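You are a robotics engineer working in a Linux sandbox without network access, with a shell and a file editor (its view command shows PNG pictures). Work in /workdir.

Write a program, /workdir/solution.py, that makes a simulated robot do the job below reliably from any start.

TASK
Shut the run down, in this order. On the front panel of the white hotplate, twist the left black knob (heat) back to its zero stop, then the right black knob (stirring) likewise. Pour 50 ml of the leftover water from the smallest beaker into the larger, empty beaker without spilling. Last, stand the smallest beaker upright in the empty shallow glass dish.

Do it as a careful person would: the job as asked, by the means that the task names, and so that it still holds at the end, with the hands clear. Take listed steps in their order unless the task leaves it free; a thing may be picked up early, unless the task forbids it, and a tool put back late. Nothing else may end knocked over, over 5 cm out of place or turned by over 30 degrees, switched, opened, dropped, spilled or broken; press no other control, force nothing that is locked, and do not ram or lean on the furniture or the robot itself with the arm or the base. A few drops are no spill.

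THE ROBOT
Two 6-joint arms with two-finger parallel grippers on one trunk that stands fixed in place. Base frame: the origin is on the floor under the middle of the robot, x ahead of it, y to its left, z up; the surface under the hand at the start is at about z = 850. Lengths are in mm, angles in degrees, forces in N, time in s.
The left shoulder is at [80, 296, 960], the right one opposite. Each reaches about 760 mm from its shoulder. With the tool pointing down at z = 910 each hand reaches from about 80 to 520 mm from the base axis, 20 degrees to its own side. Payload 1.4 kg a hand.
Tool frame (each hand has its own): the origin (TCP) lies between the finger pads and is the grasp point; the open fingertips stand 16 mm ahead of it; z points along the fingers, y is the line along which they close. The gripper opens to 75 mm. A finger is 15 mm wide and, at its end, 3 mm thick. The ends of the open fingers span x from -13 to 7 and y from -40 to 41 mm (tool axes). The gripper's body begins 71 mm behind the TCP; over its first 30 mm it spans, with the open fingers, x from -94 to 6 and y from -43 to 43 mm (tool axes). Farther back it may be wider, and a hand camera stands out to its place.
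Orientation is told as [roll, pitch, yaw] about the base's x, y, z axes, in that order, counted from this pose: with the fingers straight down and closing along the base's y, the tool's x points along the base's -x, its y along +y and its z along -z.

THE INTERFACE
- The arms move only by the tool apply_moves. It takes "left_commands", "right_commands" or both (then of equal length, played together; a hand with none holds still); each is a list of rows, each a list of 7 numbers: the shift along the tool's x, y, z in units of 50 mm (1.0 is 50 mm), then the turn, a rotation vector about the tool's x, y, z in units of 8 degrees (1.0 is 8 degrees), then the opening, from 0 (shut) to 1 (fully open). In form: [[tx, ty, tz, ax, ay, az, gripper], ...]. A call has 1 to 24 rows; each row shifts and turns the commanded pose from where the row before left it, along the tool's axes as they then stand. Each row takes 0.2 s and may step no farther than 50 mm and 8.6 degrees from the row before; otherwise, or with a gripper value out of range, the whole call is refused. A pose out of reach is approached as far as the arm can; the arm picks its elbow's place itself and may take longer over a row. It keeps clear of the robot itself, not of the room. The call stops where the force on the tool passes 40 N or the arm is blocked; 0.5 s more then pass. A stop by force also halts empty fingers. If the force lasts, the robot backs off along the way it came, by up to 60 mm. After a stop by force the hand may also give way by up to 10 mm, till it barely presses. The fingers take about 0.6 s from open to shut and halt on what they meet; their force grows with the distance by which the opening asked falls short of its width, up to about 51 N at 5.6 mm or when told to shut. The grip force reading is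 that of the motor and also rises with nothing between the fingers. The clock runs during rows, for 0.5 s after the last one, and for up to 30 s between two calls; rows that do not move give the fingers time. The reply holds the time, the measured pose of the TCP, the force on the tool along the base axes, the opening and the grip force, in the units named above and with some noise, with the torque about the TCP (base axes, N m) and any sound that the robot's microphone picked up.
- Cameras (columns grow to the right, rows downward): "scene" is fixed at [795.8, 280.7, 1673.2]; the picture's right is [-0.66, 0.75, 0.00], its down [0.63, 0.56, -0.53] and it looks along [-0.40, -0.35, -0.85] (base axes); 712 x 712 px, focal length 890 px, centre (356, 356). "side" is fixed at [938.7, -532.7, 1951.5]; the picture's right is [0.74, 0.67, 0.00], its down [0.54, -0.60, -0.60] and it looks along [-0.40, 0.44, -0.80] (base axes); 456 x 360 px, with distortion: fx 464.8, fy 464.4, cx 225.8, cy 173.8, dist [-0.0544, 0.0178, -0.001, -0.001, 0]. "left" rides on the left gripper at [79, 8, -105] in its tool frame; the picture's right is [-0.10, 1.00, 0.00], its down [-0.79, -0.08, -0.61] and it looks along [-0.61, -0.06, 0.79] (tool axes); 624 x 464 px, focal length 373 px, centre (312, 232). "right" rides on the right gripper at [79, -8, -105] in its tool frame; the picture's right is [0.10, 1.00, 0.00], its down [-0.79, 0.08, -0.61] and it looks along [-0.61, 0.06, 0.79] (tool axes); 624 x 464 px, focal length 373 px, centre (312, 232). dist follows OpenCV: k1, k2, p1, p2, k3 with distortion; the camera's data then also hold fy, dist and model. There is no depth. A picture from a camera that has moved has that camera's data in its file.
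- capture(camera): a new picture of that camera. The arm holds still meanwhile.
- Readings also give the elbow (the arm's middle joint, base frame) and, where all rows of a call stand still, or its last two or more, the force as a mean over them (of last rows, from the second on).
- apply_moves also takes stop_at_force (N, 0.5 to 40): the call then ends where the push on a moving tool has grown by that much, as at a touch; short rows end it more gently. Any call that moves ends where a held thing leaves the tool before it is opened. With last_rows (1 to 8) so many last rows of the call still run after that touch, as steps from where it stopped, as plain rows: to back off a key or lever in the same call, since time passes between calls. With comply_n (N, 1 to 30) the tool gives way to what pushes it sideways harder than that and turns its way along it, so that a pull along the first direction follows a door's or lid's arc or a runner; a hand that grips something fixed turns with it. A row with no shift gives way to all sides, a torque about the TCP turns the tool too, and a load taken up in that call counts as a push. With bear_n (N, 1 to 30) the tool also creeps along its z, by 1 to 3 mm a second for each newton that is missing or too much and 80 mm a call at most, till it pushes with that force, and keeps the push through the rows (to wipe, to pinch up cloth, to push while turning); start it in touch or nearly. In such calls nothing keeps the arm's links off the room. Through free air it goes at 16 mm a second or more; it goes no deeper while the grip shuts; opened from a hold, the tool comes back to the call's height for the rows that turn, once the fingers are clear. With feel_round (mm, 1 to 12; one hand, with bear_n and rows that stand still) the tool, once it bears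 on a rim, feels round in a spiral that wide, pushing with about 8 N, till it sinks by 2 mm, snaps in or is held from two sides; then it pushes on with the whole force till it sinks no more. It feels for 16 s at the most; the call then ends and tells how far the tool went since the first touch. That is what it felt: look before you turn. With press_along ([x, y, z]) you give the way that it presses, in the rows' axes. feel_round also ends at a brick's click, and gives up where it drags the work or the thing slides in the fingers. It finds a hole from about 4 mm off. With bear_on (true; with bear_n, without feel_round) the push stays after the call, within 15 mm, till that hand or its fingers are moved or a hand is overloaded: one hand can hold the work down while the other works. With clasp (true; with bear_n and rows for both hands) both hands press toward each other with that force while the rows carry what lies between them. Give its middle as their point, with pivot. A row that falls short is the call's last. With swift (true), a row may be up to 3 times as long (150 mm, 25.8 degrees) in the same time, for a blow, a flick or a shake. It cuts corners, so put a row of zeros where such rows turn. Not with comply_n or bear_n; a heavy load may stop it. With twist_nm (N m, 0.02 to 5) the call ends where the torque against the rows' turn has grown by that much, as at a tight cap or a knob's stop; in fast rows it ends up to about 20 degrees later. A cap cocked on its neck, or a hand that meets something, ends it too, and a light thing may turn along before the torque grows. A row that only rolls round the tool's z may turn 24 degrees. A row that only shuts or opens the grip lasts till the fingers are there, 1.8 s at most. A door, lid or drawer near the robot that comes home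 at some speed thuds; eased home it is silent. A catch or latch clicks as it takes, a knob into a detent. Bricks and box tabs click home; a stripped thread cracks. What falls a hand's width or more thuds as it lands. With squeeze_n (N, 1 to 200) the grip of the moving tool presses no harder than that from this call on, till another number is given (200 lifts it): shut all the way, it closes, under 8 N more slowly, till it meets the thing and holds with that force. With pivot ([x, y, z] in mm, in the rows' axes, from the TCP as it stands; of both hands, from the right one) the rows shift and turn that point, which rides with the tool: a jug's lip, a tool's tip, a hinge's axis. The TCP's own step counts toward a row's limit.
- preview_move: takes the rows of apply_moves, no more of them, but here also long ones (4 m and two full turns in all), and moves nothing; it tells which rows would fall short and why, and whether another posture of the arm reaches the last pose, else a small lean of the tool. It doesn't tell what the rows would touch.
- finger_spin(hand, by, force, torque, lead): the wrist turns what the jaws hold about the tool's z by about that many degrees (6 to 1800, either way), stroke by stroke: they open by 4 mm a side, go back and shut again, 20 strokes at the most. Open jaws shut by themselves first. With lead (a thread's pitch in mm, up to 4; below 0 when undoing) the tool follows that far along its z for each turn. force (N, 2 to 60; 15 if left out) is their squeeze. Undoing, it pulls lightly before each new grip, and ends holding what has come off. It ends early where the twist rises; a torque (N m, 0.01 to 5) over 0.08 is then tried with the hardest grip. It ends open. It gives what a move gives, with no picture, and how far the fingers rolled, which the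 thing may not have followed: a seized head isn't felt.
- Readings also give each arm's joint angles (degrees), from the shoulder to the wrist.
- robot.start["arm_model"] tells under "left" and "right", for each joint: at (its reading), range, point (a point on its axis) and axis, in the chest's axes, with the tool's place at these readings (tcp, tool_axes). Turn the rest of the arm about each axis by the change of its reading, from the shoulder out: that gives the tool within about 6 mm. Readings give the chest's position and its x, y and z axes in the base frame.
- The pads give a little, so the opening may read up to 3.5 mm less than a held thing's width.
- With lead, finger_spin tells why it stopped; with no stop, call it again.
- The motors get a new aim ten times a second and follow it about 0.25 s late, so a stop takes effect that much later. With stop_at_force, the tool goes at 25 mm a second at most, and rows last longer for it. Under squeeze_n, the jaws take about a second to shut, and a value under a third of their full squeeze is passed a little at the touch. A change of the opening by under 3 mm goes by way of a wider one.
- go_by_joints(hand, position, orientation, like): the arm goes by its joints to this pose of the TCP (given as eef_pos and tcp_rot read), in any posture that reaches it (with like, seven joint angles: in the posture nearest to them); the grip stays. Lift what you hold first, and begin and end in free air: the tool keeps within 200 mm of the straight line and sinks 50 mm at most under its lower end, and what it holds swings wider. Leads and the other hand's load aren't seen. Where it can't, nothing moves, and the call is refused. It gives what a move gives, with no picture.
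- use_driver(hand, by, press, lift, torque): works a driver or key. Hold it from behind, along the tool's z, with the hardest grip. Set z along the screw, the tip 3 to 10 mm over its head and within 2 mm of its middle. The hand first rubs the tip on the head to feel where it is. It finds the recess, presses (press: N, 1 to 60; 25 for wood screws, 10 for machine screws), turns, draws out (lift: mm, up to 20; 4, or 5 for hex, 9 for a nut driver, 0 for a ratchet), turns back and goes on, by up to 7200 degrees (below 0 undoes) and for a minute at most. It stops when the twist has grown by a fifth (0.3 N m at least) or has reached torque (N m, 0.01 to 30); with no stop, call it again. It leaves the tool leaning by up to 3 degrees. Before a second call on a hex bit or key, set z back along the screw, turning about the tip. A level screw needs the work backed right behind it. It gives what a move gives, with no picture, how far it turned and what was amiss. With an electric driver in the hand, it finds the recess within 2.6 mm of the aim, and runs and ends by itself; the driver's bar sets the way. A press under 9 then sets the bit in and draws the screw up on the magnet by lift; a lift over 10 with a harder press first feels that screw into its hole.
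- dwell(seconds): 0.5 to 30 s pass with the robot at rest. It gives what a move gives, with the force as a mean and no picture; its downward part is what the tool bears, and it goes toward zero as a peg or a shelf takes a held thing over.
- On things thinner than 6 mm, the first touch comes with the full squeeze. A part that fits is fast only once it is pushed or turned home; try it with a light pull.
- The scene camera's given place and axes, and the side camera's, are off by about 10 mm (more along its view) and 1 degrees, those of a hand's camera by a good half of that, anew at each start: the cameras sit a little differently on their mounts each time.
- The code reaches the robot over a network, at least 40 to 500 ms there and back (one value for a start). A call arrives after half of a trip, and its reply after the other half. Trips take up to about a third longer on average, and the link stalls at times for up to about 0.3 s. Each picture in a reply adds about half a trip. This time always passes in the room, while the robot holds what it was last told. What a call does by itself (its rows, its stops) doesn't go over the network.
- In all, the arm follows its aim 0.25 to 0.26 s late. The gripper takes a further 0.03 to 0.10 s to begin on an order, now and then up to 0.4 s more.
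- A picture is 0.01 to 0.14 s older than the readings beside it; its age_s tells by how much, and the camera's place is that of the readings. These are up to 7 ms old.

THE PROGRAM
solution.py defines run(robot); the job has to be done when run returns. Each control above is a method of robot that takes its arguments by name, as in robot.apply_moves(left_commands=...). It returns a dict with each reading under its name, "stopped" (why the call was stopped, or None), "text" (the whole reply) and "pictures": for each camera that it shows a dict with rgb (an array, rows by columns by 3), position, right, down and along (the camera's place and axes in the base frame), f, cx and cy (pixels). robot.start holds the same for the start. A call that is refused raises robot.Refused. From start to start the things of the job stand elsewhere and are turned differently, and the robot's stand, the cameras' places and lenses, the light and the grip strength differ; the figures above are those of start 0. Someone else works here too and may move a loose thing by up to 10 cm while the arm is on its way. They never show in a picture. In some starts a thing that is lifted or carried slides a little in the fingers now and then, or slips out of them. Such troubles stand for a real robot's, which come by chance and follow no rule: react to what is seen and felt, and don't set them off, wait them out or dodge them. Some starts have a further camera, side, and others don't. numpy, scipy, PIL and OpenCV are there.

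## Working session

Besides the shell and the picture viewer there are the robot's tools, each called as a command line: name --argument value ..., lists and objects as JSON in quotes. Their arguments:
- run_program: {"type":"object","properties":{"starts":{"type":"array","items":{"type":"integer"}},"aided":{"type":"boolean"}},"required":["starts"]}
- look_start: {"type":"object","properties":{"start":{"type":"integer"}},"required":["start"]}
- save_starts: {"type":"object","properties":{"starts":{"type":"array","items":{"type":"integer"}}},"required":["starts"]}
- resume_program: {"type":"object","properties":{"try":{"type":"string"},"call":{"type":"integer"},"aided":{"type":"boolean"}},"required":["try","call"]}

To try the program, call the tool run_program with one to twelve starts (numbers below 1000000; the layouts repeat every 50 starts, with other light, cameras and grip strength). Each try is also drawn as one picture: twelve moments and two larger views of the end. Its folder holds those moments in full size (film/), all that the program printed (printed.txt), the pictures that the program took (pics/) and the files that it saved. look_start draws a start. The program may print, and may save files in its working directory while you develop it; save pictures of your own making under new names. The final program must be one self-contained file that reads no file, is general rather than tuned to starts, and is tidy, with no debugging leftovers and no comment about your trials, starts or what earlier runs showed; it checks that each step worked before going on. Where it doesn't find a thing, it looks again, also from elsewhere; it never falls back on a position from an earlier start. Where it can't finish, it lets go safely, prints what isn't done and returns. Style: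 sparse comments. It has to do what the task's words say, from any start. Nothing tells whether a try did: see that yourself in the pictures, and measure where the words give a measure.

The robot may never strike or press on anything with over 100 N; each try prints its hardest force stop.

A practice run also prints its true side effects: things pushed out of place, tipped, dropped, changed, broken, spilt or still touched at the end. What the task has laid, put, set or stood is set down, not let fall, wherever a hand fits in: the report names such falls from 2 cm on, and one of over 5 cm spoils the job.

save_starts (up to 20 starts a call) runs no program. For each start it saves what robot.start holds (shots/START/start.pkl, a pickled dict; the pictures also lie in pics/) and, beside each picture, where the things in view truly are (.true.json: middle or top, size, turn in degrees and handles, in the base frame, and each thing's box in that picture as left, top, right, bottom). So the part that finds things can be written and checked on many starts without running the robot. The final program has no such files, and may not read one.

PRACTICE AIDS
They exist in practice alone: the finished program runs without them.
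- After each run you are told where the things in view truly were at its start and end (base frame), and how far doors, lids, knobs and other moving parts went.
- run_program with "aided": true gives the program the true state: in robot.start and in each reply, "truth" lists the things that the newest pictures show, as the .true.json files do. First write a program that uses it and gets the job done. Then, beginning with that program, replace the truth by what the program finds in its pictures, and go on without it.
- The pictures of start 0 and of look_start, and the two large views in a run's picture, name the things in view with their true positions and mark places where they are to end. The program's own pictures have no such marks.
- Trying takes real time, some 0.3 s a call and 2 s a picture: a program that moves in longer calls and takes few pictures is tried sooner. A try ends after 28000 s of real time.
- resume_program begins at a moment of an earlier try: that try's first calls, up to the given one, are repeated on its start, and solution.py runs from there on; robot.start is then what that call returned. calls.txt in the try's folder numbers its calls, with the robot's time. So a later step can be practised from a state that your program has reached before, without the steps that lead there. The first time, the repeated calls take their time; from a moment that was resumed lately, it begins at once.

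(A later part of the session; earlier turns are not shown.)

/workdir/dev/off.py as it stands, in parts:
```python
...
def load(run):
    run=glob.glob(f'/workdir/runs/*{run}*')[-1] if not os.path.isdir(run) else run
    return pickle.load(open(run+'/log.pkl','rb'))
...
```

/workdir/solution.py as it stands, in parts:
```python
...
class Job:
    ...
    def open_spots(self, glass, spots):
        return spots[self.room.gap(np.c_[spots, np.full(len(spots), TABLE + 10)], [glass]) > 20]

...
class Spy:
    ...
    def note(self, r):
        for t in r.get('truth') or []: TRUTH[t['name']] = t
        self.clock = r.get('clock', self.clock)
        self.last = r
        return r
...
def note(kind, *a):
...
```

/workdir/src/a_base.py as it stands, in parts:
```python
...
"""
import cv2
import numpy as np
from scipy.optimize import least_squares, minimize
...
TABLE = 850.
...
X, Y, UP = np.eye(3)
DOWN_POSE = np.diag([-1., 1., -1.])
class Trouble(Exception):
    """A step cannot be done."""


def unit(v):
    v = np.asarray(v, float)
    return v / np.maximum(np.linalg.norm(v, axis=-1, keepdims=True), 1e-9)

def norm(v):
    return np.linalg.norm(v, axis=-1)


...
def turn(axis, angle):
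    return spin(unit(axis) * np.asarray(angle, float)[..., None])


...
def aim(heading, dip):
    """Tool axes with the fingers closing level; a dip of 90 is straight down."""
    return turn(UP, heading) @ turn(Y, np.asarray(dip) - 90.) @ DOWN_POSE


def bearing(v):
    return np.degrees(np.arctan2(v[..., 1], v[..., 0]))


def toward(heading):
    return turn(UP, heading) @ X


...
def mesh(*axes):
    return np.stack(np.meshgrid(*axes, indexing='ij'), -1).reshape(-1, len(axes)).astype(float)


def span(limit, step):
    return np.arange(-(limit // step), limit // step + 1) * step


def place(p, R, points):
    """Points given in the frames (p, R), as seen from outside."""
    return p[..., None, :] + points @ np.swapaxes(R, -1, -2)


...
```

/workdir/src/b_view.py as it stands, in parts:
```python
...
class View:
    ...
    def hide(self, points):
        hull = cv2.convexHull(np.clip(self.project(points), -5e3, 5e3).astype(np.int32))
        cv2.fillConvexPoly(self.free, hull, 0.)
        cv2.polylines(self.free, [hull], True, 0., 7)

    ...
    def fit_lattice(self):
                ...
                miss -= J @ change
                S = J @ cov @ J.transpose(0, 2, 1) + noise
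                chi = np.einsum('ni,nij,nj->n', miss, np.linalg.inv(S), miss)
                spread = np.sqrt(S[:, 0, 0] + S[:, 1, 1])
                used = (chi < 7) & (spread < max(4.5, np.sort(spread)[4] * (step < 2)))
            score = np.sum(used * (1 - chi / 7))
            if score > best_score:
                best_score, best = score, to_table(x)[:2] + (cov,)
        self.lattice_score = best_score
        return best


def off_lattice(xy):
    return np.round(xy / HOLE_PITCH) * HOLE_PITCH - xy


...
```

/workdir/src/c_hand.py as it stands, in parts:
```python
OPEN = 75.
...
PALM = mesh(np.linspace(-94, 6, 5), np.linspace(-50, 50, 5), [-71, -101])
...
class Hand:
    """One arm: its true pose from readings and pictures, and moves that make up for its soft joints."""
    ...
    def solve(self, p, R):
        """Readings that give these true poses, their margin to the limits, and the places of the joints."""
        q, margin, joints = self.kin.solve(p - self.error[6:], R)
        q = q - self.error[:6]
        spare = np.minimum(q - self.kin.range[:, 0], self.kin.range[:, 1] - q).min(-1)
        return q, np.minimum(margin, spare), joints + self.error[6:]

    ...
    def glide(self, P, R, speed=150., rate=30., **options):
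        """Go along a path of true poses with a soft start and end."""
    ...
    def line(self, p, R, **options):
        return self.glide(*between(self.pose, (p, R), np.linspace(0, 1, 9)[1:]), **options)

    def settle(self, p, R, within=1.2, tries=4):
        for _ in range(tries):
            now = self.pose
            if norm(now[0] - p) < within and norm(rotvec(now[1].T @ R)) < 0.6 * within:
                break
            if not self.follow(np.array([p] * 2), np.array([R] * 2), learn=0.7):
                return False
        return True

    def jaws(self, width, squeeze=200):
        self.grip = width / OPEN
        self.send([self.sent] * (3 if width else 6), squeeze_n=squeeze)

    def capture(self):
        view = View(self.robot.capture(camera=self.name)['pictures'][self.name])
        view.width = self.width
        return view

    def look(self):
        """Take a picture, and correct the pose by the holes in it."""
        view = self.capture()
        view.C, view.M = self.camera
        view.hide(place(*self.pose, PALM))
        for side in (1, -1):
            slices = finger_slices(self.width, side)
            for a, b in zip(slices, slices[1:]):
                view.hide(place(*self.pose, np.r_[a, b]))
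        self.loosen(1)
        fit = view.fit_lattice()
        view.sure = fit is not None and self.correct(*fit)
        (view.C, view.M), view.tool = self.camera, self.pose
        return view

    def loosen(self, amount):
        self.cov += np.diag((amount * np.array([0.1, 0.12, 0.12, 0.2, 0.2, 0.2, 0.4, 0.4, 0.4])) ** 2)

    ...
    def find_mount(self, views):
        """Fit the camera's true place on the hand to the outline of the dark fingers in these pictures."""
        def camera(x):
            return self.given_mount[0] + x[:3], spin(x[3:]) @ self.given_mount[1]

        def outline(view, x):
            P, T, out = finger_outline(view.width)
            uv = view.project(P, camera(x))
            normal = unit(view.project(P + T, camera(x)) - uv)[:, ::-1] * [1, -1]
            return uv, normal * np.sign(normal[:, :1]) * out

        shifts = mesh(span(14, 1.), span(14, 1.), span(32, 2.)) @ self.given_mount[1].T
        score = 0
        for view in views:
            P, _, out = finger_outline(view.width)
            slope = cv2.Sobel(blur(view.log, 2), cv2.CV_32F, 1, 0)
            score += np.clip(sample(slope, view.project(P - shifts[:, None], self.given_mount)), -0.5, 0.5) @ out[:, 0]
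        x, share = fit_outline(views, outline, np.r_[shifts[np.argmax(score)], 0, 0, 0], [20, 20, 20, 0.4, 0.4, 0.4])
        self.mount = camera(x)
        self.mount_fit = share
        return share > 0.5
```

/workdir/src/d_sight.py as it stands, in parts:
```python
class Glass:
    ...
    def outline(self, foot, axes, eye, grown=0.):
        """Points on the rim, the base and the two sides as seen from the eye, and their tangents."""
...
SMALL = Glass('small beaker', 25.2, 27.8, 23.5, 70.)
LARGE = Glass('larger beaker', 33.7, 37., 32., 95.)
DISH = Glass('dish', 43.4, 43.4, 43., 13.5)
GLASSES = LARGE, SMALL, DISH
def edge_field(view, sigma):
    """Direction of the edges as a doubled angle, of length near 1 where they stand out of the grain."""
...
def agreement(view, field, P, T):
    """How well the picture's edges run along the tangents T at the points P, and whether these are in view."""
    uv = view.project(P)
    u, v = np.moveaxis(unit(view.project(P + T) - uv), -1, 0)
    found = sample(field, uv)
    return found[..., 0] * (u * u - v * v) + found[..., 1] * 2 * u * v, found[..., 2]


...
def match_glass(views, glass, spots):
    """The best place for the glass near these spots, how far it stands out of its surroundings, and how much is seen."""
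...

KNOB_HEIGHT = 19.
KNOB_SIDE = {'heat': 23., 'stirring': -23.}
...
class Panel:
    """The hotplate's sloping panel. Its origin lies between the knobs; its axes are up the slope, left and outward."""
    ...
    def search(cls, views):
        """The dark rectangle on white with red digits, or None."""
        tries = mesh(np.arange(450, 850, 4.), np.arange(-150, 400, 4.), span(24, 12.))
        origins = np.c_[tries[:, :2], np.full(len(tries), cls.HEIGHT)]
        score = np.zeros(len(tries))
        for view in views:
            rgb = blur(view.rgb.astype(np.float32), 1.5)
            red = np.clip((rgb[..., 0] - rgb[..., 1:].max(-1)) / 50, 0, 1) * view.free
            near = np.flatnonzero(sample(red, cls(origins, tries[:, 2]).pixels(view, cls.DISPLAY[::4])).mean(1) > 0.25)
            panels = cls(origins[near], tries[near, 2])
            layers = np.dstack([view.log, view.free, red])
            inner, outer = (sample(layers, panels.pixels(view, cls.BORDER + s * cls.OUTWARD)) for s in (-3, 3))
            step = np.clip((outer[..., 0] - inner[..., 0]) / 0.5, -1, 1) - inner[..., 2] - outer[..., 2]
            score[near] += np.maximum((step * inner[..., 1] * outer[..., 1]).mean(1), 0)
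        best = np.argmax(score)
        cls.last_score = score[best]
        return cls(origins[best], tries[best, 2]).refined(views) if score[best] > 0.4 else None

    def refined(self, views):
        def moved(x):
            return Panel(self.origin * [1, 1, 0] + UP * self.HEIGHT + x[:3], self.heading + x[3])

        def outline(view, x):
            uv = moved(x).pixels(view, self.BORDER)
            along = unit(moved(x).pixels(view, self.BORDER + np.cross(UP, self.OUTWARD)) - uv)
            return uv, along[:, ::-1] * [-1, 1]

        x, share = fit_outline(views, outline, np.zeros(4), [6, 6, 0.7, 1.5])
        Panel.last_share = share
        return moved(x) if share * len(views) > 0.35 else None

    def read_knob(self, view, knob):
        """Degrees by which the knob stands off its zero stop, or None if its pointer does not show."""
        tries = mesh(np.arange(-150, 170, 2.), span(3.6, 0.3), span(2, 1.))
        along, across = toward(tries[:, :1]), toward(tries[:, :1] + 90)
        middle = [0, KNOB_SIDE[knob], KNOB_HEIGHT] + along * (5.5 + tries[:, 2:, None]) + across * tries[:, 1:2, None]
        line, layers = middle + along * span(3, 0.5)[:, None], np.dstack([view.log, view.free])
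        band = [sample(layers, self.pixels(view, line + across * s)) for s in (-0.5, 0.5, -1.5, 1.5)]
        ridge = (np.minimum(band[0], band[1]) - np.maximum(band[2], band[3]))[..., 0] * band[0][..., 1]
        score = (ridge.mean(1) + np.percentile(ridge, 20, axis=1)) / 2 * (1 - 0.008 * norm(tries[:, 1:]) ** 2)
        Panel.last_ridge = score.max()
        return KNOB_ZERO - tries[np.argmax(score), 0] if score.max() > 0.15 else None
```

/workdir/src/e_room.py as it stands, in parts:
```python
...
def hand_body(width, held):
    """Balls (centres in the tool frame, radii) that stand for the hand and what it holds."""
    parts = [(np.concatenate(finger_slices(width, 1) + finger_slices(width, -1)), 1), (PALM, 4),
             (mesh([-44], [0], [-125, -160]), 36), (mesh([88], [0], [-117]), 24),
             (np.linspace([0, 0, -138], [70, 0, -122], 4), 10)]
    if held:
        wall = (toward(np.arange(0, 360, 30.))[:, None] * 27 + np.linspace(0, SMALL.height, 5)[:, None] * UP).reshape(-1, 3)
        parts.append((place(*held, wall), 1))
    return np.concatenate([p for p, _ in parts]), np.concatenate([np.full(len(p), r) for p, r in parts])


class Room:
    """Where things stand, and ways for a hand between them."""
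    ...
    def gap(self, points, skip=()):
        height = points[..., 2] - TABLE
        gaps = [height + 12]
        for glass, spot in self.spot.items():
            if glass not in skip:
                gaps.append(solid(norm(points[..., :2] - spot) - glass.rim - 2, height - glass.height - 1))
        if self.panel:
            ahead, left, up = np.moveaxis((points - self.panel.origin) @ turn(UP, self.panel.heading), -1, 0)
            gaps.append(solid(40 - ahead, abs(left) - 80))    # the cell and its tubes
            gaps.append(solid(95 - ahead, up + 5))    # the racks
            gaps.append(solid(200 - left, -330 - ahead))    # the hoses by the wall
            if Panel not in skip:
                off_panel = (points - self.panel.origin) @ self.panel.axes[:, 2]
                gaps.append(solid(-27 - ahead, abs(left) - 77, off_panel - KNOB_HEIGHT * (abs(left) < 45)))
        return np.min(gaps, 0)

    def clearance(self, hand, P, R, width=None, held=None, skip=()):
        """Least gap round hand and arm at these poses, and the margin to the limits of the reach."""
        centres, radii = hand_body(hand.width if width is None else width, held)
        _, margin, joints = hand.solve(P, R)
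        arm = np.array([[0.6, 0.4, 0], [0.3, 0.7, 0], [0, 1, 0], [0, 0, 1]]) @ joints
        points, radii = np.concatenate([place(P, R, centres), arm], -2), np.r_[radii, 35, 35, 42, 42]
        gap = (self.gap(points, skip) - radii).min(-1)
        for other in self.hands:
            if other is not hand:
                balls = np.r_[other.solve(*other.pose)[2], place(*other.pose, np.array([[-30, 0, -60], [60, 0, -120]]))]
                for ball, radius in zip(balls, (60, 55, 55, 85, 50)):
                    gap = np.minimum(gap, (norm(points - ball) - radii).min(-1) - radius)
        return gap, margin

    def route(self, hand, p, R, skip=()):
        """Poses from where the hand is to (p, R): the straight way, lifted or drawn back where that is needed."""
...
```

```bash
cd /workdir && cat > build.sh <<'E'
#!/bin/bash
# usage: build.sh [dev files...]   (no args: the clean program)
cd /workdir
if [ $# -eq 0 ]; then cat src/*.py | grep -v '^ *note(' | grep -v '# dbg$' > solution.py; else cat src/*.py > solution.py; fi
for f in "$@"; do cat dev/$f.py >> solution.py; done
python -m py_compile solution.py
E
python - <<'E'
def sub(f,a,b,n=1):
    s=open(f).read(); assert s.count(a)>=1,(f,a); open(f,'w').write(s.replace(a,b))
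sub('src/a_base.py','''    """A step cannot be done."""
''','''    """A step cannot be done."""


class Again(Exception):
    """Something has changed, so the step has to start over."""
''')
sub('src/b_view.py',"self.lattice_score = best_score","self.lattice_score = best_score  # dbg")
sub('src/c_hand.py',"self.mount_fit = share","self.mount_fit = share  # dbg")
sub('src/d_sight.py',"cls.last_score = score[best]","cls.last_score = score[best]  # dbg")
sub('src/d_sight.py',"Panel.last_share = share","Panel.last_share = share  # dbg")
sub('src/d_sight.py',"Panel.last_ridge = score.max()","Panel.last_ridge = score.max()  # dbg")
sub('src/d_sight.py',"score.max() > 0.15 else None","score.max() > 0.24 else None")
sub('src/c_hand.py',"def settle(self, p, R, within=1.2, tries=4):","def settle(self, p, R, within=2., tries=2):")
sub('src/c_hand.py',"learn=0.7):","learn=0.5):")
sub('src/c_hand.py','''        view.C, view.M = self.camera
        view.hide(place(*self.pose, PALM))
''','''        view.C, view.M = self.mount
        view.hide(PALM)
''')
sub('src/c_hand.py','''                view.hide(place(*self.pose, np.r_[a, b]))
''','''                view.hide(np.r_[a, b])
        if self.held:
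            view.in_hand = copy.deepcopy(view)
            view.hide(self.held.wall())
        view.C, view.M = self.camera
''')
sub('src/a_base.py',"import cv2\n","import copy\n\nimport cv2\n")
sub('src/e_room.py','''    if held:
        wall = (toward(np.arange(0, 360, 30.))[:, None] * 27 + np.linspace(0, SMALL.height, 5)[:, None] * UP).reshape(-1, 3)
        parts.append((place(*held, wall), 1))
''','''    if held:
        parts.append((held.wall(), 1))
''')
sub('src/d_sight.py','''KNOB_HEIGHT = 19.''','''BORE, FLOOR = 24.8, 1.5    # the small beaker's inner radius and the height of its floor
ML_PER_MM = np.pi * BORE ** 2 / 1000


def brim_tilt(volume):
    """The tilt at which the small beaker holds just this much."""
    tilts, x = np.arange(0, 89.), np.linspace(-1, 1, 101)
    depth = np.maximum(SMALL.height - FLOOR - BORE * (1 - x) * np.tan(np.radians(tilts))[:, None], 0)
    return np.interp(-volume, -ML_PER_MM * np.average(depth, 1, np.sqrt(1 - x * x)), tilts)


class Hold:
    """The small beaker in the fingers: the tool's dip that has it upright, and its foot from the TCP when it is."""

    def __init__(self, dip, foot=(3, 0, -40)):
        self.dip, self.offset = dip, np.array(foot, float)
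        self.axes = np.swapaxes(aim(0, dip), -1, -2)
        self.foot = (self.axes @ self.offset[..., None])[..., 0]

    def wall(self):
        rings = toward(np.arange(0, 360, 30.))[:, None] * 27 + np.linspace(0, SMALL.height, 5)[:, None] * UP
        return place(self.foot, self.axes, rings.reshape(-1, 3))

    def tool(self, foot, axes):
        """Tool poses that give the beaker this foot and these axes."""
        R = axes @ self.axes.T
        return foot - R @ self.foot, R

    def refit(self, view):
        """The hold that the picture shows, and how well it fits."""
        best = np.r_[self.dip, self.offset]
        for sigma, steps in ((1.8, (span(20, 2.5), span(14, 2.), [0], span(18, 1.5))),
                             (1., (span(3, 0.5), span(3, 0.5), span(1, 0.5), span(1.5, 0.3)))):
            tries = best + mesh(*steps)
            holds = Hold(tries[:, 0], tries[:, 1:])
            fit, known = agreement(view, edge_field(view, sigma), *SMALL.outline(holds.foot, holds.axes, view.C))
            score = fit.sum(1) / (known.sum(1) + 10)
            best = tries[np.argmax(score)]
        return Hold(best[0], best[1:]), score.max()

    def level_scores(self, view, levels):
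        """Agreement with the edge of the water's surface at each of these heights over the beaker's foot."""
        angle = np.arange(-70, 71, 5.) + 180
        up = self.axes.T @ view.tool[1][2]
        P, T = (ring - UP * (ring @ up / up[2])[:, None] for ring in (toward(angle) * BORE, toward(angle + 90)))
        P = place(self.foot, self.axes, P + levels[:, None, None] * UP)
        return agreement(view.in_hand, edge_field(view.in_hand, 1.), P, T @ self.axes.T)[0].mean(1)


KNOB_HEIGHT = 19.''')
E
cat > src/f_job.py <<'E'


SURVEY = {'left': [((340, 80, 1060), -12, 62), ((330, 210, 1060), -3, 62), ((430, 150, 1030), -5, 70), ((400, 0, 1040), -32, 66)],
          'right': [((330, -270, 1060), 8, 62), ((350, -100, 1060), 15, 62), ((440, -220, 1030), 10, 70), ((400, -20, 1040), 32, 66)]}
PARK = {'left': (np.array([320., 220, 1065]), aim(-10, 36)), 'right': (np.array([320., -300, 1065]), aim(10, 36))}
BENCH = mesh(np.arange(290, 770, 3.5), np.arange(-420, 400, 3.5))
SURE = 0.3    # least contrast of a glass that is taken as found


class Bench:
    """Moves the hands about and keeps track of where things are."""

    def __init__(self, robot):
        lattice = {}
        self.hands = [Hand(robot, name, lattice) for name in ('left', 'right')]
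        self.room = Room(self.hands)
        self.lost = True

    def check(self, hand, arrived):
        if hand.held and hand.width < 45:
            hand.held, hand.weight, self.lost = None, 0., True
            raise Again('the beaker slipped out of the fingers')
        if not arrived:
            self.lost = True
            raise Again(f'the {hand.name} arm was stopped on its way')

    def travel(self, hand, p, R, skip=()):
        pace = dict(speed=100, rate=25) if hand.held else {}
        self.check(hand, hand.glide(*self.room.route(hand, p, R, skip), **pace))

    def creep(self, hand, p, R, speed=50):
        self.check(hand, hand.line(p, R, speed=speed, rate=20) and hand.settle(p, R))

    def park(self, hand):
        p, R = PARK[hand.name]
        if norm(hand.pose[0] - p) > 30:
            self.travel(hand, p, aim(-10 * hand.side, hand.held.dip) if hand.held else R)

    def make_way(self, hand):
        for other in self.hands:
            if other is not hand:
                self.park(other)

    def prepare(self):
        """Lift the hands off the table and find where their cameras sit."""
        for hand in self.hands:
            p, R = hand.pose
            hand.line(p * [1, 1, 0] + UP * (TABLE + 135), R)
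            views = []
            for heading in (0, -12, -24):
                p, R = PARK[hand.name]
                hand.line(p, turn(UP, heading * hand.side) @ R)
                for width in (30, OPEN):
                    hand.jaws(width)
                    views.append(hand.capture())
                if hand.find_mount(views):
                    break
            else:
                raise Trouble(f'the {hand.name} camera does not show the fingers')

    def open_spots(self, glass, spots):
        return spots[self.room.gap(np.c_[spots, np.full(len(spots), TABLE + 10)], [glass]) > 20]

    def survey(self):
        """Find the hotplate and all the glass on the table, from more places if need be."""
        room, views = self.room, {hand: [] for hand in self.hands[::-1] if not hand.held}
        wanted = GLASSES if len(views) == 2 else (LARGE, DISH)
        for first in (0, 2):
            for hand in views:
                self.make_way(hand)
                for p, heading, dip in SURVEY[hand.name][first:first + 2]:
                    self.travel(hand, np.array(p, float), aim(heading, dip))
                    views[hand] += [view for view in [hand.look()] if view.sure]
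            if not room.panel:
                self.align(views)
            everything = sum(views.values(), [])
            room.panel = room.panel or Panel.search(everything)
            before, room.spot = room.spot, {}
            for glass in wanted:
                spot, contrast, seen = match_glass(everything, glass, self.open_spots(glass, BENCH))
                note('survey', glass, spot, contrast, seen)
                if contrast > SURE:
                    room.spot[glass] = spot
            self.lost = not room.panel or len(room.spot) < len(wanted)
            room.spot = {**before, **room.spot}
            if not self.lost:
                return
        raise Trouble('not everything could be found')

    def align(self, views):
        """Shift the left hand's frame by whole holes until both hands see the glass in the same places."""
        left, right = self.hands
        for glass in (SMALL, LARGE, DISH):
            (a, fit_a, _), (b, fit_b, _) = (match_glass(views[hand], glass, BENCH) for hand in (right, left))
            note('align', glass, a - b, round(fit_a, 2), round(fit_b, 2))
            if min(fit_a, fit_b) > SURE and norm(a - b) < 40 and norm(off_lattice(a - b)) < 6:
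                shift = np.r_[a - b + off_lattice(a - b), 0]
                left.error[6:] += shift
                for view in views[left]:
                    view.C = view.C + shift
                return

    def see(self, hand, target=None):
        """Look, update the hold and the target's place, and start over if any glass has been moved."""
        view, room = hand.look(), self.room
        if hand.held:
            hold, fit = hand.held.refit(view.in_hand)
            note('hold', hold, fit, hand, view)
            hand.held = hold if fit > SURE else hand.held
        for glass, spot in room.spot.items():
            found, contrast, seen = match_glass([view], glass, spot + mesh(span(6, 2.), span(6, 2.)))
            note('track', glass, found, contrast, seen, glass is target)
            if contrast > 0.2 and seen > 0.2:
                room.spot[glass] = found if glass is target else spot
            elif glass is target or (seen > 0.7 and contrast < 0.12):
                found, contrast, seen = match_glass([view], glass, self.open_spots(glass, spot + mesh(*[span(120, 2.5)] * 2)))
                note('search', glass, found, contrast, seen)
                if contrast > 0.35 and seen > 0.6:
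                    room.spot[glass] = found
                    raise Again(f'the {glass.name} has been moved')
                if glass is target:
                    self.lost = True
                    raise Again(f'the {glass.name} does not show where it was')
        return view
E
cat > src/g_knob.py <<'E'


class Knobs:
    """Turns the hotplate's knobs to their stops, with a grip so light that it slips there."""

    def __init__(self, bench):
        self.bench, self.room = bench, bench.room

    def poses(self, knob, lean, rolls, out=0.):
        """Tool poses with the fingertips beside the knob, leaning off its axis toward the camera's side."""
        panel = self.room.panel
        R = panel.axes @ DOWN_POSE @ turn(UP, rolls) @ turn(Y, -lean)
        height = 3.5 + 8.5 * np.sin(np.radians(lean)) + 8.4 * np.cos(np.radians(lean)) + out
        return panel.origin + panel.axes @ [0, KNOB_SIDE[knob], height] - R @ [-2.5, 0, 8], R

    def plan(self, knob, angle):
        """Hand, lean, first roll and length of the longest stroke up to this angle that is free and in reach."""
        rolls, merits = span(110, 5.), []
        for hand in self.bench.hands:
            for lean in np.arange(0, 41, 5.):
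                gap, margin = np.min([self.room.clearance(hand, *self.poses(knob, lean, rolls, out), 40, skip=[Panel])
                                      for out in (0, 30)], 0)
                merit = np.minimum(gap, 22) + np.minimum(margin, 14) - 0.3 * lean - 0.06 * abs(rolls)
                merits.append((hand, lean, np.where((gap > 7) & (margin > 3), merit, -np.inf)))
        for steps in range(int(np.ceil(min(angle, 120) / 5)), 2, -1):
            merit, hand, lean, roll = max(((merit[i - steps:i + 1].min(), hand, lean, rolls[i]) for hand, lean, merit in merits
                                           for i in range(steps, len(rolls))), key=lambda option: option[0])
            if merit > -np.inf:
                return hand, lean, roll, min(5 * steps, angle)
        raise Trouble(f'the {knob} knob is out of reach')

    def look(self, hand):
        view = self.bench.see(hand)
        panel = self.room.panel.refined([view])
        note('panel', panel)
        self.room.panel = panel or self.room.panel
        return view

    def read(self, knob, hand):
        for out, roll in ((0, 0), (70, 0), (90, 25), (90, -25)):
            if out:
                self.bench.travel(hand, *self.poses(knob, 15, roll, out))
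            view = self.look(hand)
            angle = self.room.panel.read_knob(view, knob)
            note('knob', knob, angle)
            if angle is not None:
                return angle
        raise Trouble(f'the pointer of the {knob} knob does not show')

    def zero(self, knob):
        bench, hand = self.bench, self.bench.hands[0]
        angle = self.read(knob, hand)
        for _ in range(10):
            hand, lean, roll, length = self.plan(knob, max(angle, 5) + 14)
            note('stroke', hand, lean, roll, length)
            bench.make_way(hand)
            bench.travel(hand, *self.poses(knob, lean, roll, 30), skip=[Panel])
            self.look(hand)
            hand.jaws(40)
            bench.creep(hand, *self.poses(knob, lean, roll, 15), speed=40)
            self.look(hand)
            bench.creep(hand, *self.poses(knob, lean, roll), speed=40)
            hand.jaws(0, 12)
            note('gripped', hand.width)
            turned = 16 < hand.width < 28 and hand.glide(
                *self.poses(knob, lean, roll - np.linspace(0, length, 25)[1:]), rate=25, learn=0)
            hand.jaws(40)
            p, R = hand.pose
            hand.line(p + self.room.panel.axes[:, 2] * 30, R, speed=50)
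            hand.jaws(OPEN)
            past_stop = turned and length > angle + 6
            angle = self.read(knob, hand)
            if past_stop and angle < 7:
                return
        raise Trouble(f'the {knob} knob does not go to its stop')
E
cat > src/h_beaker.py <<'E'


POUR = 50.
CARRY = 26.    # height of the beaker's foot when it is carried
STATIONS = (80, 60), (55, 0), (0, 0)    # back and up from the grasp


class Beaker:
    """Picks up the small beaker, pours from it and sets it down."""

    def __init__(self, bench):
        self.bench, self.room, self.hands = bench, bench.room, bench.hands
        self.at_first = self.water = None
        self.lag = None    # tilt that the flow needs beyond the brim

    @staticmethod
    def stand_pose(hold, spot, heading, back=0., up=0.):
        return hold.tool(np.r_[spot, TABLE + up] - toward(heading) * back, turn(UP, heading))

    def merit(self, hand, P, R, width, held, skip):
        gap, margin = self.room.clearance(hand, P, R, width, held, skip)
        return np.where((gap > 7) & (margin > 3), np.minimum(gap, 30) + 2 * np.minimum(margin, 12), -np.inf)

    def plan_stand(self, hand, hold, spot):
        """Merit and heading of the best way to take or leave the beaker at this spot."""
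        turns = span(75, 5.)
        headings = bearing(spot - hand.kin.foot[:2]) + turns
        merit = np.min([self.merit(hand, *self.stand_pose(hold, spot, headings, *station), OPEN, None, [SMALL])
                        for station in STATIONS + ((0, CARRY),)], 0) - 0.12 * abs(turns)
        return merit.max(), headings[np.argmax(merit)]

    def pour_poses(self, hold, heading, way, tilts):
        """Poses that tilt the beaker toward heading + way, with its lip over the larger one before the water comes."""
        early = max(brim_tilt(self.water or 90) - 8, 5)
        tilt, late = np.radians(tilts), np.radians(np.maximum(tilts, early))
        lift = np.minimum(28 / np.tan(late) + 10 / np.sin(late), SMALL.height * np.cos(late) + 12)
        gap = np.interp(tilts, [0, early], [22, 10])
        short = np.where(tilts < early, np.maximum(38 + gap / np.cos(tilt) - lift * np.tan(tilt), 10), 10)
        out = toward(heading + way)
        lip = np.r_[self.room.spot[LARGE], TABLE + LARGE.height] - out * short[..., None] + UP * lift[..., None]
        tipped = turn(np.cross(UP, out), tilts)
        return hold.tool(lip - tipped @ (out * 27 + UP * SMALL.height), tipped @ turn(UP, heading))

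    def plan_pour(self, hand, hold):
        """Merit, heading and way of the best pour."""
        tilts = np.linspace(0, brim_tilt(max((self.at_first or 70) - POUR, 0)) + 5, 7)
        options = []
        for way in (45, -45, 35, -35):
            for off in span(70, 10.):
                heading = bearing(self.room.spot[LARGE] - hand.kin.foot[:2]) + off
                merit = self.merit(hand, *self.pour_poses(hold, heading, way, tilts), 54, hold, [SMALL, LARGE]).min()
                options.append((merit - 0.1 * abs(off + way / 2) - 0.3 * (45 - abs(way)), heading, way))
        return max(options)

    def holder(self):
        return next((hand for hand in self.hands if hand.held), None)

    def fetch(self, *uses):
        """Get the beaker into a hand that can put it to the first of these uses, by way of the other if need be."""
        for _ in range(3):
            hand = self.holder()
            if hand and uses[0](hand, hand.held)[0] > -np.inf:
                return hand
            if hand:
                self.hand_over(hand, uses[0])
            options = []
            for hand in self.hands:
                for hold in map(Hold, (36, 41, 47, 55)):
                    merit, heading = self.plan_stand(hand, hold, self.room.spot[SMALL])
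                    if merit > -np.inf:
                        later = [use(hand, hold)[0] for use in uses]
                        merit = min(merit, max(later[0], -200)) + 0.3 * np.maximum(later, -100).sum()
                        options.append((merit - 0.4 * abs(hold.dip - 41), hand, hold, heading))
            if not options:
                break
            note('pick', *max(options, key=lambda option: option[0]))
            self.pick(*max(options, key=lambda option: option[0])[1:])
        raise Trouble('the small beaker cannot be taken to where it is needed')

    def hand_over(self, hand, use):
        """Stand the beaker where the other hand can take it."""
        other = self.hands[hand is self.hands[0]]
        self.bench.make_way(hand)
        spots = mesh(np.arange(360, 600, 25.), span(150, 25.))
        options = []
        for spot, room in zip(spots, self.room.gap(np.c_[spots, np.full(len(spots), TABLE + 10)], [SMALL, Room]) - 27):
            if room > 15:
                merit, heading = self.plan_stand(hand, hand.held, spot)
                merit = min(merit, self.plan_stand(other, Hold(41), spot)[0])
                options.append((merit + 0.3 * min(room, 60) - norm(spot - hand.pose[0][:2]) / 50, spot, heading))
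        merit, spot, heading = max(options, key=lambda option: option[0])
        note('relay', merit, spot, heading)
        if merit == -np.inf:
            raise Trouble('there is no place that both hands reach')
        self.bench.travel(hand, *self.stand_pose(hand.held, spot, heading, 0, CARRY))
        self.bench.see(hand)
        self.set_down(hand, spot, heading, 0)

    def pick(self, hand, hold, heading):
        bench, room = self.bench, self.room
        bench.make_way(hand)
        for back, up in STATIONS:
            pose = self.stand_pose(hold, room.spot[SMALL], heading, back, up)
            (bench.travel if up else bench.creep)(hand, *pose)
            bench.see(hand, SMALL)
        pose = self.stand_pose(hold, room.spot[SMALL], heading)
        bench.check(hand, hand.settle(*pose, within=3))
        hand.jaws(0, 20)
        note('closed', hand.width)
        if not 49 < hand.width < 58:
            bench.lost = True
            raise Again('the fingers missed the beaker')
        spot = room.spot.pop(SMALL)
        hand.held, hand.weight = hold, 1.3
        hand.loosen(3)
        bench.check(hand, hand.line(*self.stand_pose(hold, spot, heading, 0, CARRY), speed=40))
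        bench.see(hand)

    def set_down(self, hand, spot, heading, floor):
        bench = self.bench
        bench.creep(hand, *self.stand_pose(hand.held, spot, heading, 0, CARRY))
        hold = hand.held
        p, R = self.stand_pose(hold, spot, heading, 0, floor)
        bench.check(hand, hand.line(p - 4 * UP, R, speed=20, learn=0))
        note('down', hand.pose[0] - p, hand.force)
        hand.held, hand.weight = None, 0.
        self.room.spot[SMALL] = spot
        hand.jaws(OPEN)
        hand.loosen(3)
        for back, up in STATIONS[1::-1]:
            bench.check(hand, hand.line(*self.stand_pose(hold, spot, heading, back, up), speed=60))
        bench.see(hand, SMALL)

    def gauge(self, hand, views, low, high):
        """The water in the held beaker, known to lie between low and high."""
        levels = np.arange(low, high, 0.25) / ML_PER_MM + FLOOR
        score = np.mean([hold.level_scores(view, levels) for view, hold in views], 0)
        note('level', levels, score)
        return (levels[np.argmax(score)] - FLOOR) * ML_PER_MM

    def pour(self):
        bench = self.bench
        hand = self.fetch(self.plan_pour, self.plan_dish)
        bench.make_way(hand)
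        _, heading, way = self.plan_pour(hand, hand.held)
        note('pour', hand, heading, way)
        zero = np.zeros(1)
        views = []
        for back, up in ((70, 35), (0, 0)):
            p, R = (a[0] for a in self.pour_poses(hand.held, heading, way, zero))
            bench.travel(hand, p - toward(heading) * back + UP * up, R)
            views.append((bench.see(hand, LARGE), hand.held))
        if self.at_first is None:
            self.at_first = self.water = self.gauge(hand, views, POUR, 125)
        for _ in range(5):
            missing = POUR - (self.at_first - self.water)
            note('missing', missing, self.water, self.lag)
            if missing < 1.5:
                return
            goal = brim_tilt(self.water - missing + (4 if self.lag is None else 0)) + (self.lag or 0)
            reached = self.tip(hand, heading, way, goal)
            self.water = self.gauge(hand, [(bench.see(hand), hand.held)], self.water - missing - 8, self.water + 2)
            self.lag = reached - brim_tilt(self.water)

    def tilt(self, hand):
        return np.degrees(np.arccos((hand.pose[1] @ hand.held.axes)[2, 2]))

    def tip(self, hand, heading, way, goal):
        """Tilt to the goal and back; the tilt that was reached."""
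        bench, early = self.bench, brim_tilt(self.water) - 8

        def sweep(a, b, rate, **options):
            bench.check(hand, hand.glide(*self.pour_poses(hand.held, heading, way, np.linspace(a, b, 20)), rate=rate, **options))

        sweep(0, early, 15)
        bench.see(hand)
        sweep(early, goal, 4)
        hand.robot.dwell(seconds=2)
        hand.look()
        reached = self.tilt(hand)
        note('tipped', goal, reached)
        sweep(goal, 0, 20)
        return reached

    def plan_dish(self, hand, hold):
        return self.plan_stand(hand, hold, self.room.spot[DISH])

    def stand_in_dish(self):
        bench, room = self.bench, self.room
        hand = self.fetch(self.plan_dish)
        bench.make_way(hand)
        heading = self.plan_dish(hand, hand.held)[1]
        for back, up in ((80, 60), (0, CARRY)):
            bench.travel(hand, *self.stand_pose(hand.held, room.spot[DISH], heading, back, up))
            bench.see(hand, DISH)
        self.set_down(hand, room.spot[DISH], heading, 2)
E
cat > src/i_run.py <<'E'


def attempt(bench, step, *arguments):
    for _ in range(8):
        try:
            if bench.lost:
                bench.survey()
            return step(*arguments)
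        except Again as change:
            print(f'Starting the step over: {change}.')
            for hand in bench.hands:
                p, R = hand.pose
                if not hand.held:
                    hand.jaws(OPEN)
                if p[2] < TABLE + 150:
                    hand.line(p * [1, 1, 0] + UP * (TABLE + 150), R, speed=80)
    raise Trouble('it had to start over too often')


def run(robot):
    bench = Bench(robot)
    knobs, beaker = Knobs(bench), Beaker(bench)
    bench.prepare()
    for knob in KNOB_SIDE:
        attempt(bench, knobs.zero, knob)
    bench.lost = True
    attempt(bench, beaker.pour)
    attempt(bench, beaker.stand_in_dish)
    for hand in bench.hands:
        bench.park(hand)
E
python - <<'E'
s=open('/workdir/src/e_room.py').read()
s=s.replace("        gaps = [height + 12]\n","        gaps = [height + (1e3 if Room in skip else 12)]\n")
open('/workdir/src/e_room.py','w').write(s)
s=open('/workdir/src/f_job.py').read()
s=s.replace("TABLE + 10)], [glass]) > 20]","TABLE + 10)], [glass, Room]) > 20]")
open('/workdir/src/f_job.py','w').write(s)
E
./build.sh
```

```text
(no output)
```

```bash
cd /workdir && python - <<'E'
def sub(f,a,b,n=1):
    s=open(f).read(); assert s.count(a)>=1,(f,a); open(f,'w').write(s.replace(a,b))
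sub('src/e_room.py',"        gaps = [height + (1e3 if Room in skip else 12)]\n","        gaps = [np.full(height.shape, 1e3)]\n")
sub('src/e_room.py',"        gap = (self.gap(points, skip) - radii).min(-1)\n","        gap = (np.minimum(self.gap(points, skip), points[..., 2] - TABLE + 12) - radii).min(-1)\n")
sub('src/e_room.py',"    def clearance(self",'''    def space(self, spots, glass):
        """Free radius round these spots on the table, with this glass taken away."""
        return self.gap(np.c_[spots, np.full(len(spots), TABLE + 10)], [glass])

    def clearance(self''')
sub('src/f_job.py',"spots[self.room.gap(np.c_[spots, np.full(len(spots), TABLE + 10)], [glass, Room]) > 20]","spots[self.room.space(spots, glass) > 20]")
sub('src/h_beaker.py',"self.room.gap(np.c_[spots, np.full(len(spots), TABLE + 10)], [SMALL, Room]) - 27","self.room.space(spots, SMALL) - 27")
E
cat > dev/plan.py <<'E'
exec(open('dev/off.py').read())
import json,types
def note(*a): pass
def setup(s):
    d=pickle.load(open(f'shots/{s}/start.pkl','rb')); T={}
    for f in glob.glob(f'shots/{s}/pics/*.true.json'):
        for t in json.load(open(f))['things']: T.setdefault(t['name'],t)
    b=Bench(types.SimpleNamespace(start=d))
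    for h in b.hands: h.q=h.solve(*PARK[h.name])[0]; h.width=75
    b.room.spot={g:np.array(T[n]['centre'][:2],float) for g,n in ((LARGE,'medium beaker'),(SMALL,'small beaker'),(DISH,'petri dish'))}
    b.room.panel=Panel(np.array(T['heat knob']['centre'])+[5,-23,-7.],0.)
    return b
if __name__=='__main__':
  for s in range(40):
    t=time.time()
    b=setup(s); K=Knobs(b); B=Beaker(b); B.at_first=B.water=80
    out=[]
    for k in KNOB_SIDE:
        try: h,lean,roll,l=K.plan(k,104); out.append(f'{h.name[0]} {lean:.0f}/{roll:.0f}/{l:.0f}')
        except Trouble: out.append('NONE')
    for h in b.hands:
        o=[]
        for dip in (36,41,55):
            H=Hold(dip); a=B.plan_stand(h,H,b.room.spot[SMALL]); c=B.plan_pour(h,H); e=B.plan_dish(h,H)
            o.append(' '.join('%3.0f'%x[0] if x[0]>-1e9 else '  -' for x in(a,c,e))+(f'({c[1]:4.0f},{c[2]:3.0f})' if dip==41 else ''))
        out.append(h.name[0]+':'+' |'.join(o))
    print('%2d'%s,*out,'%.1f'%(time.time()-t))
E
python dev/plan.py
```

```text
 0 l 15/50/104 l 20/65/104 l: 48   -  34 | 48   -  33(  19, 45) |  -   -  32 r: 48  51  34 | 51  50  33(  23, 45) | 47  49  32 2.0
 1 l 30/65/104 l 35/70/104 l: 49   -  34 | 54   -  33(  24, 45) |  -   -  32 r: 50  49  34 | 54  48  33(  42, 45) | 54   -  32 1.8
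 2 l 10/50/104 l 10/50/104 l: 50   -  34 | 54   -  33(  18, 45) | 54   -  32 r: 50  51  34 | 54  51  33(  16, 45) | 54  49   - 1.9
 3 l 10/50/104 l 10/50/104 l: 50   -  34 | 54   -  33(  18, 45) | 54   -  32 r: 50  51  31 | 54  51   -(  23, 45) | 54  49   - 1.7
 4 l 10/50/104 l 10/50/104 l: 47   -  34 | 49   -  33(  22, 45) | 54   -  32 r: 50  51  34 | 54  50  33(  33, 45) | 54  49  32 1.7
 5 l 25/60/104 l 30/70/104 l: 50   -  34 | 54   -  33(  30, 45) | 54   -  32 r: 50  48  29 | 54  37   -(  54, 45) | 54   -   - 1.6
 6 l 25/60/104 l 30/65/104 l: 48   -  34 | 53   -  33(  28, 45) | 44   -  32 r: 50  49  34 | 54  48  33(  53, 45) | 52   -  32 1.6
 7 l 10/50/104 l 15/50/104 l: 50   -  34 | 54   -  33(  20, 45) | 54   -  32 r: 50  51  34 | 54  50   -(  27, 45) | 54  49   - 1.7
 8 l 25/55/104 l 25/60/104 l: 50   -  34 | 53   -  33(  29, 45) |  -   -  32 r:  -  48   - |  -  41   -(  52, 45) |  -   -   - 1.7
 9 l 25/60/104 l 25/65/104 l: 47   -  34 | 51   -  33(  24, 45) | 24   -  32 r: 35  51   - | 34  50   -(  35, 45) | 25  49   - 1.7
10 l 10/50/104 l 10/50/104 l: 50   -  34 | 54   -  33(  18, 45) | 54   -  32 r: 50  51  30 | 54  51   -(  23, 45) | 54  49   - 1.7
11 l 15/85/104 l 15/105/104 l: 50   -  34 | 54   -  33(  22, 45) | 54   -  32 r: 45  51  34 | 49  50  33(  29, 45) | 48  49  32 2.0
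12 l 10/50/104 l 5/30/104 l: 40  48  34 | 44  41  33(  -2, 45) | 53   -  32 r:  -  51  34 |  -  50  33(  48, 45) |  -  49  25 1.7
13 l 15/50/104 l 20/65/104 l: 47   -  34 | 52   -  33(  25, 45) |  -   -  32 r: 50  49  34 | 54  48  33( -24,-45) | 54   -  32 1.6
14 l 25/65/104 l 30/70/104 l: 50   -  34 | 54   -  33(  28, 45) | 46   -  32 r: 50  48  34 | 54  39  33( -31,-45) | 54   -   - 1.5
15 l 25/55/104 l 25/60/104 l: 50   -  34 | 54   -  33(  29, 45) | 47   -  32 r: 40  51  34 | 34  50  33(  44, 45) |  -  48   - 1.9
16 l 15/50/104 l 20/70/104 l: 41   -  34 | 40   -  33(  22, 45) | 34   -  32 r: 34  51  34 | 33  51  33(  29, 45) | 33  49  23 1.6
17 l 10/50/104 l 10/50/104 l: 43  42  34 | 43  30  33(  -3, 45) | 41   -  32 r:  -  51  34 |  -  50  33(  46, 45) |  -  49  32 1.8
18 l 10/80/104 l 10/45/104 l: 50  48  34 | 54  39  33(  -4, 45) | 54   -  32 r:  -  51  34 |  -  50  33(  47, 45) |  -  49  32 1.9
19 l 10/50/104 l 10/45/104 l: 47   -  34 | 52   -  33(  22, 45) | 53   -  32 r: 38  50  31 |  -  49  29(  34, 45) |  -  48   - 2.1
20 l 25/80/100 l 25/75/80 l: 47   -  34 | 52   -  33(  33, 45) | 50   -  32 r:  -  48  34 |  -  36  30(  59, 45) |  -   -   - 2.1
21 l 15/50/104 l 20/85/104 l: 49   -  34 | 52   -  33(  21, 45) | 52   -  32 r: 46  51  34 | 49  50  33(  24, 45) | 52  48  32 1.9
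22 l 10/50/104 l 15/50/104 l: 48   -  34 | 49   -  33(  23, 45) |  -   -  32 r:  -  51  34 | 32  50  33(  33, 45) | 37  49  32 2.0
23 l 15/50/104 l 20/65/104 l: 49   -  34 | 54   -  33(  19, 45) |  -   -  32 r: 50  51  34 | 54  50  33(  22, 45) | 54  49  32 2.1
24 l 25/60/104 l 25/65/104 l: 50   -  34 | 54   -  33(  25, 45) |  -   -  32 r: 50  49  34 | 54  49  33(  39, 45) | 47  35   - 2.2
25 l 10/50/104 l 10/50/104 l: 47   -  34 | 52   -  33(  17, 45) | 54   -  32 r: 47  52  34 | 51  51  33(  26, 45) | 51  49  32 2.2
26 l 15/50/104 l 20/70/104 l: 49   -  34 | 53   -  33(  37, 45) |  -   -  32 r: 50  36  34 | 54   -  33(  96, 45) | 54   -  32 2.2
27 l 25/70/104 l 20/75/104 l: 48   -  34 | 53   -  33(  39, 45) | 36   -  32 r:  -   -  34 |  -   -  33(  93, 45) |  -   -  32 2.7
28 l 10/45/104 l 15/60/104 l: 50   -  34 | 54   -  33(  18, 45) | 54   -  32 r: 47  51  34 | 45  50  33(  23, 45) |  -  49  32 3.0
29 l 25/60/104 l 25/70/104 l: 50   -  34 | 54   -  33(  30, 45) |  -   -  32 r: 46  49   - | 30  49   -(  49, 45) |  -  32   - 2.3
30 l 15/50/104 l 20/65/104 l: 50   -  34 | 54   -  33(  23, 45) | 54   -  32 r: 50  51  34 | 54  50  33(  34, 45) | 53  49   - 2.5
31 l 10/50/104 l 15/50/104 l: 49   -  34 | 52   -  33(  28, 45) | 52   -  32 r: 50  50  34 | 54  49  33(  48, 45) | 54  43  32 2.5
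32 l 30/65/104 l 30/80/104 l: 49   -  34 | 54   -  33(  25, 45) |  -   -  32 r: 50  49  34 | 54  49  33(  36, 45) |  -   -   - 2.3
33 l 30/85/90 l 40/85/70 l: 50   -  34 | 54   -  33(  28, 45) | 54   -  32 r: 47  50  34 | 45  49  33(  47, 45) |  -  44  32 2.1
34 l 10/50/104 l 15/50/104 l: 40   -  34 | 37   -  33(  25, 45) | 41   -  32 r:  -  51  34 | 31  50  33(  42, 45) | 30  49  32 1.9
35 l 25/60/104 l 25/65/104 l: 34   -  34 |  -   -  33(  30, 45) |  -   -  32 r:  -  50   - |  -  49   -(  53, 45) |  -  48   - 2.0
36 l 10/50/104 l 15/55/104 l: 42   -  34 | 41   -  33(  21, 45) | 49   -  32 r: 39  51  34 | 39  51  33(  25, 45) |  -  49  32 2.1
37 l 10/50/104 l 15/55/104 l: 50   -  34 | 54   -  33(  20, 45) | 54   -  32 r: 42  51  34 | 44  50  33(  28, 45) |  -  49  32 1.9
38 l 10/50/104 l 15/50/104 l: 48   -  34 | 53   -  33(  28, 45) | 54   -  32 r: 50  49  34 | 54  48  33( -16,-45) | 54   -  32 2.0
39 l 10/50/104 l 15/50/104 l: 49   -  34 | 53   -  33(  26, 45) |  -   -  32 r: 50  49  34 | 54  49  33(  39, 45) | 54   -  32 2.0
```

```bash
cd /workdir && cat > dev/plan2.py <<'E'
__name__='x'
exec(open('dev/plan.py').read())
b=setup(27); B=Beaker(b); B.at_first=B.water=80
h=b.hands[1]; print(h.kin.foot,h.kin.range,h.kin.link)
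tilts=np.linspace(0,brim_tilt(30)+5,7); print(tilts)
for dip,z in ((41,40),(36,40),(33,46),(30,52),(26,58)):
    H=Hold(dip,(3,0,-z)); o=[]
    for way in (35,45,55,65,-55):
        best=(0,0)
        for off in span(70,10.):
            for d in np.arange(720,500,-5):
                b.room.spot[LARGE]=h.kin.foot[:2]+toward(20)[:2]*d
                if h.solve(*B.pour_poses(H,20+off,way,tilts))[1].min()>3: best=max(best,(d,-abs(off),off)); break
        o.append((way,int(best[0]),int(best[-1])))
    for d in np.arange(760,500,-5):
        if h.solve(*B.stand_pose(H,h.kin.foot[:2]+toward(20)[:2]*d,20))[1]>3: break
    print(dip,o,'stand',d)
print(sorted(int(norm(setup(s).room.spot[LARGE]-h.kin.foot[:2])) for s in range(40)))
E
python dev/plan2.py
```

```text
[  60.  -299.9    0. ] [[-148.  173.]
 [ -88.  118.]
 [   2.  175.]
 [ -88.   88.]
 [   2.  178.]
 [-118.  118.]] [264.  252.3  74. ]
[ 0.  12.4 24.7 37.1 49.4 61.8 74.2]
41 [(35, 550, 50), (45, 575, 40), (55, 600, 30), (65, 620, 20), (-55, 600, -30)] stand 670
36 [(35, 560, 50), (45, 590, 40), (55, 615, 30), (65, 635, 20), (-55, 615, -30)] stand 690
33 [(35, 565, 50), (45, 595, 40), (55, 625, 30), (65, 645, 20), (-55, 625, -30)] stand 700
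30 [(35, 570, 50), (45, 600, 40), (55, 630, 30), (65, 655, 20), (-55, 630, -30)] stand 705
26 [(35, 575, 50), (45, 610, 40), (55, 640, 30), (65, 665, 20), (-55, 640, -30)] stand 720
[385, 400, 405, 435, 436, 440, 452, 453, 454, 461, 461, 462, 465, 469, 469, 471, 475, 475, 476, 481, 496, 497, 515, 515, 519, 521, 530, 533, 540, 540, 541, 541, 548, 552, 565, 568, 570, 571, 586, 629]
```

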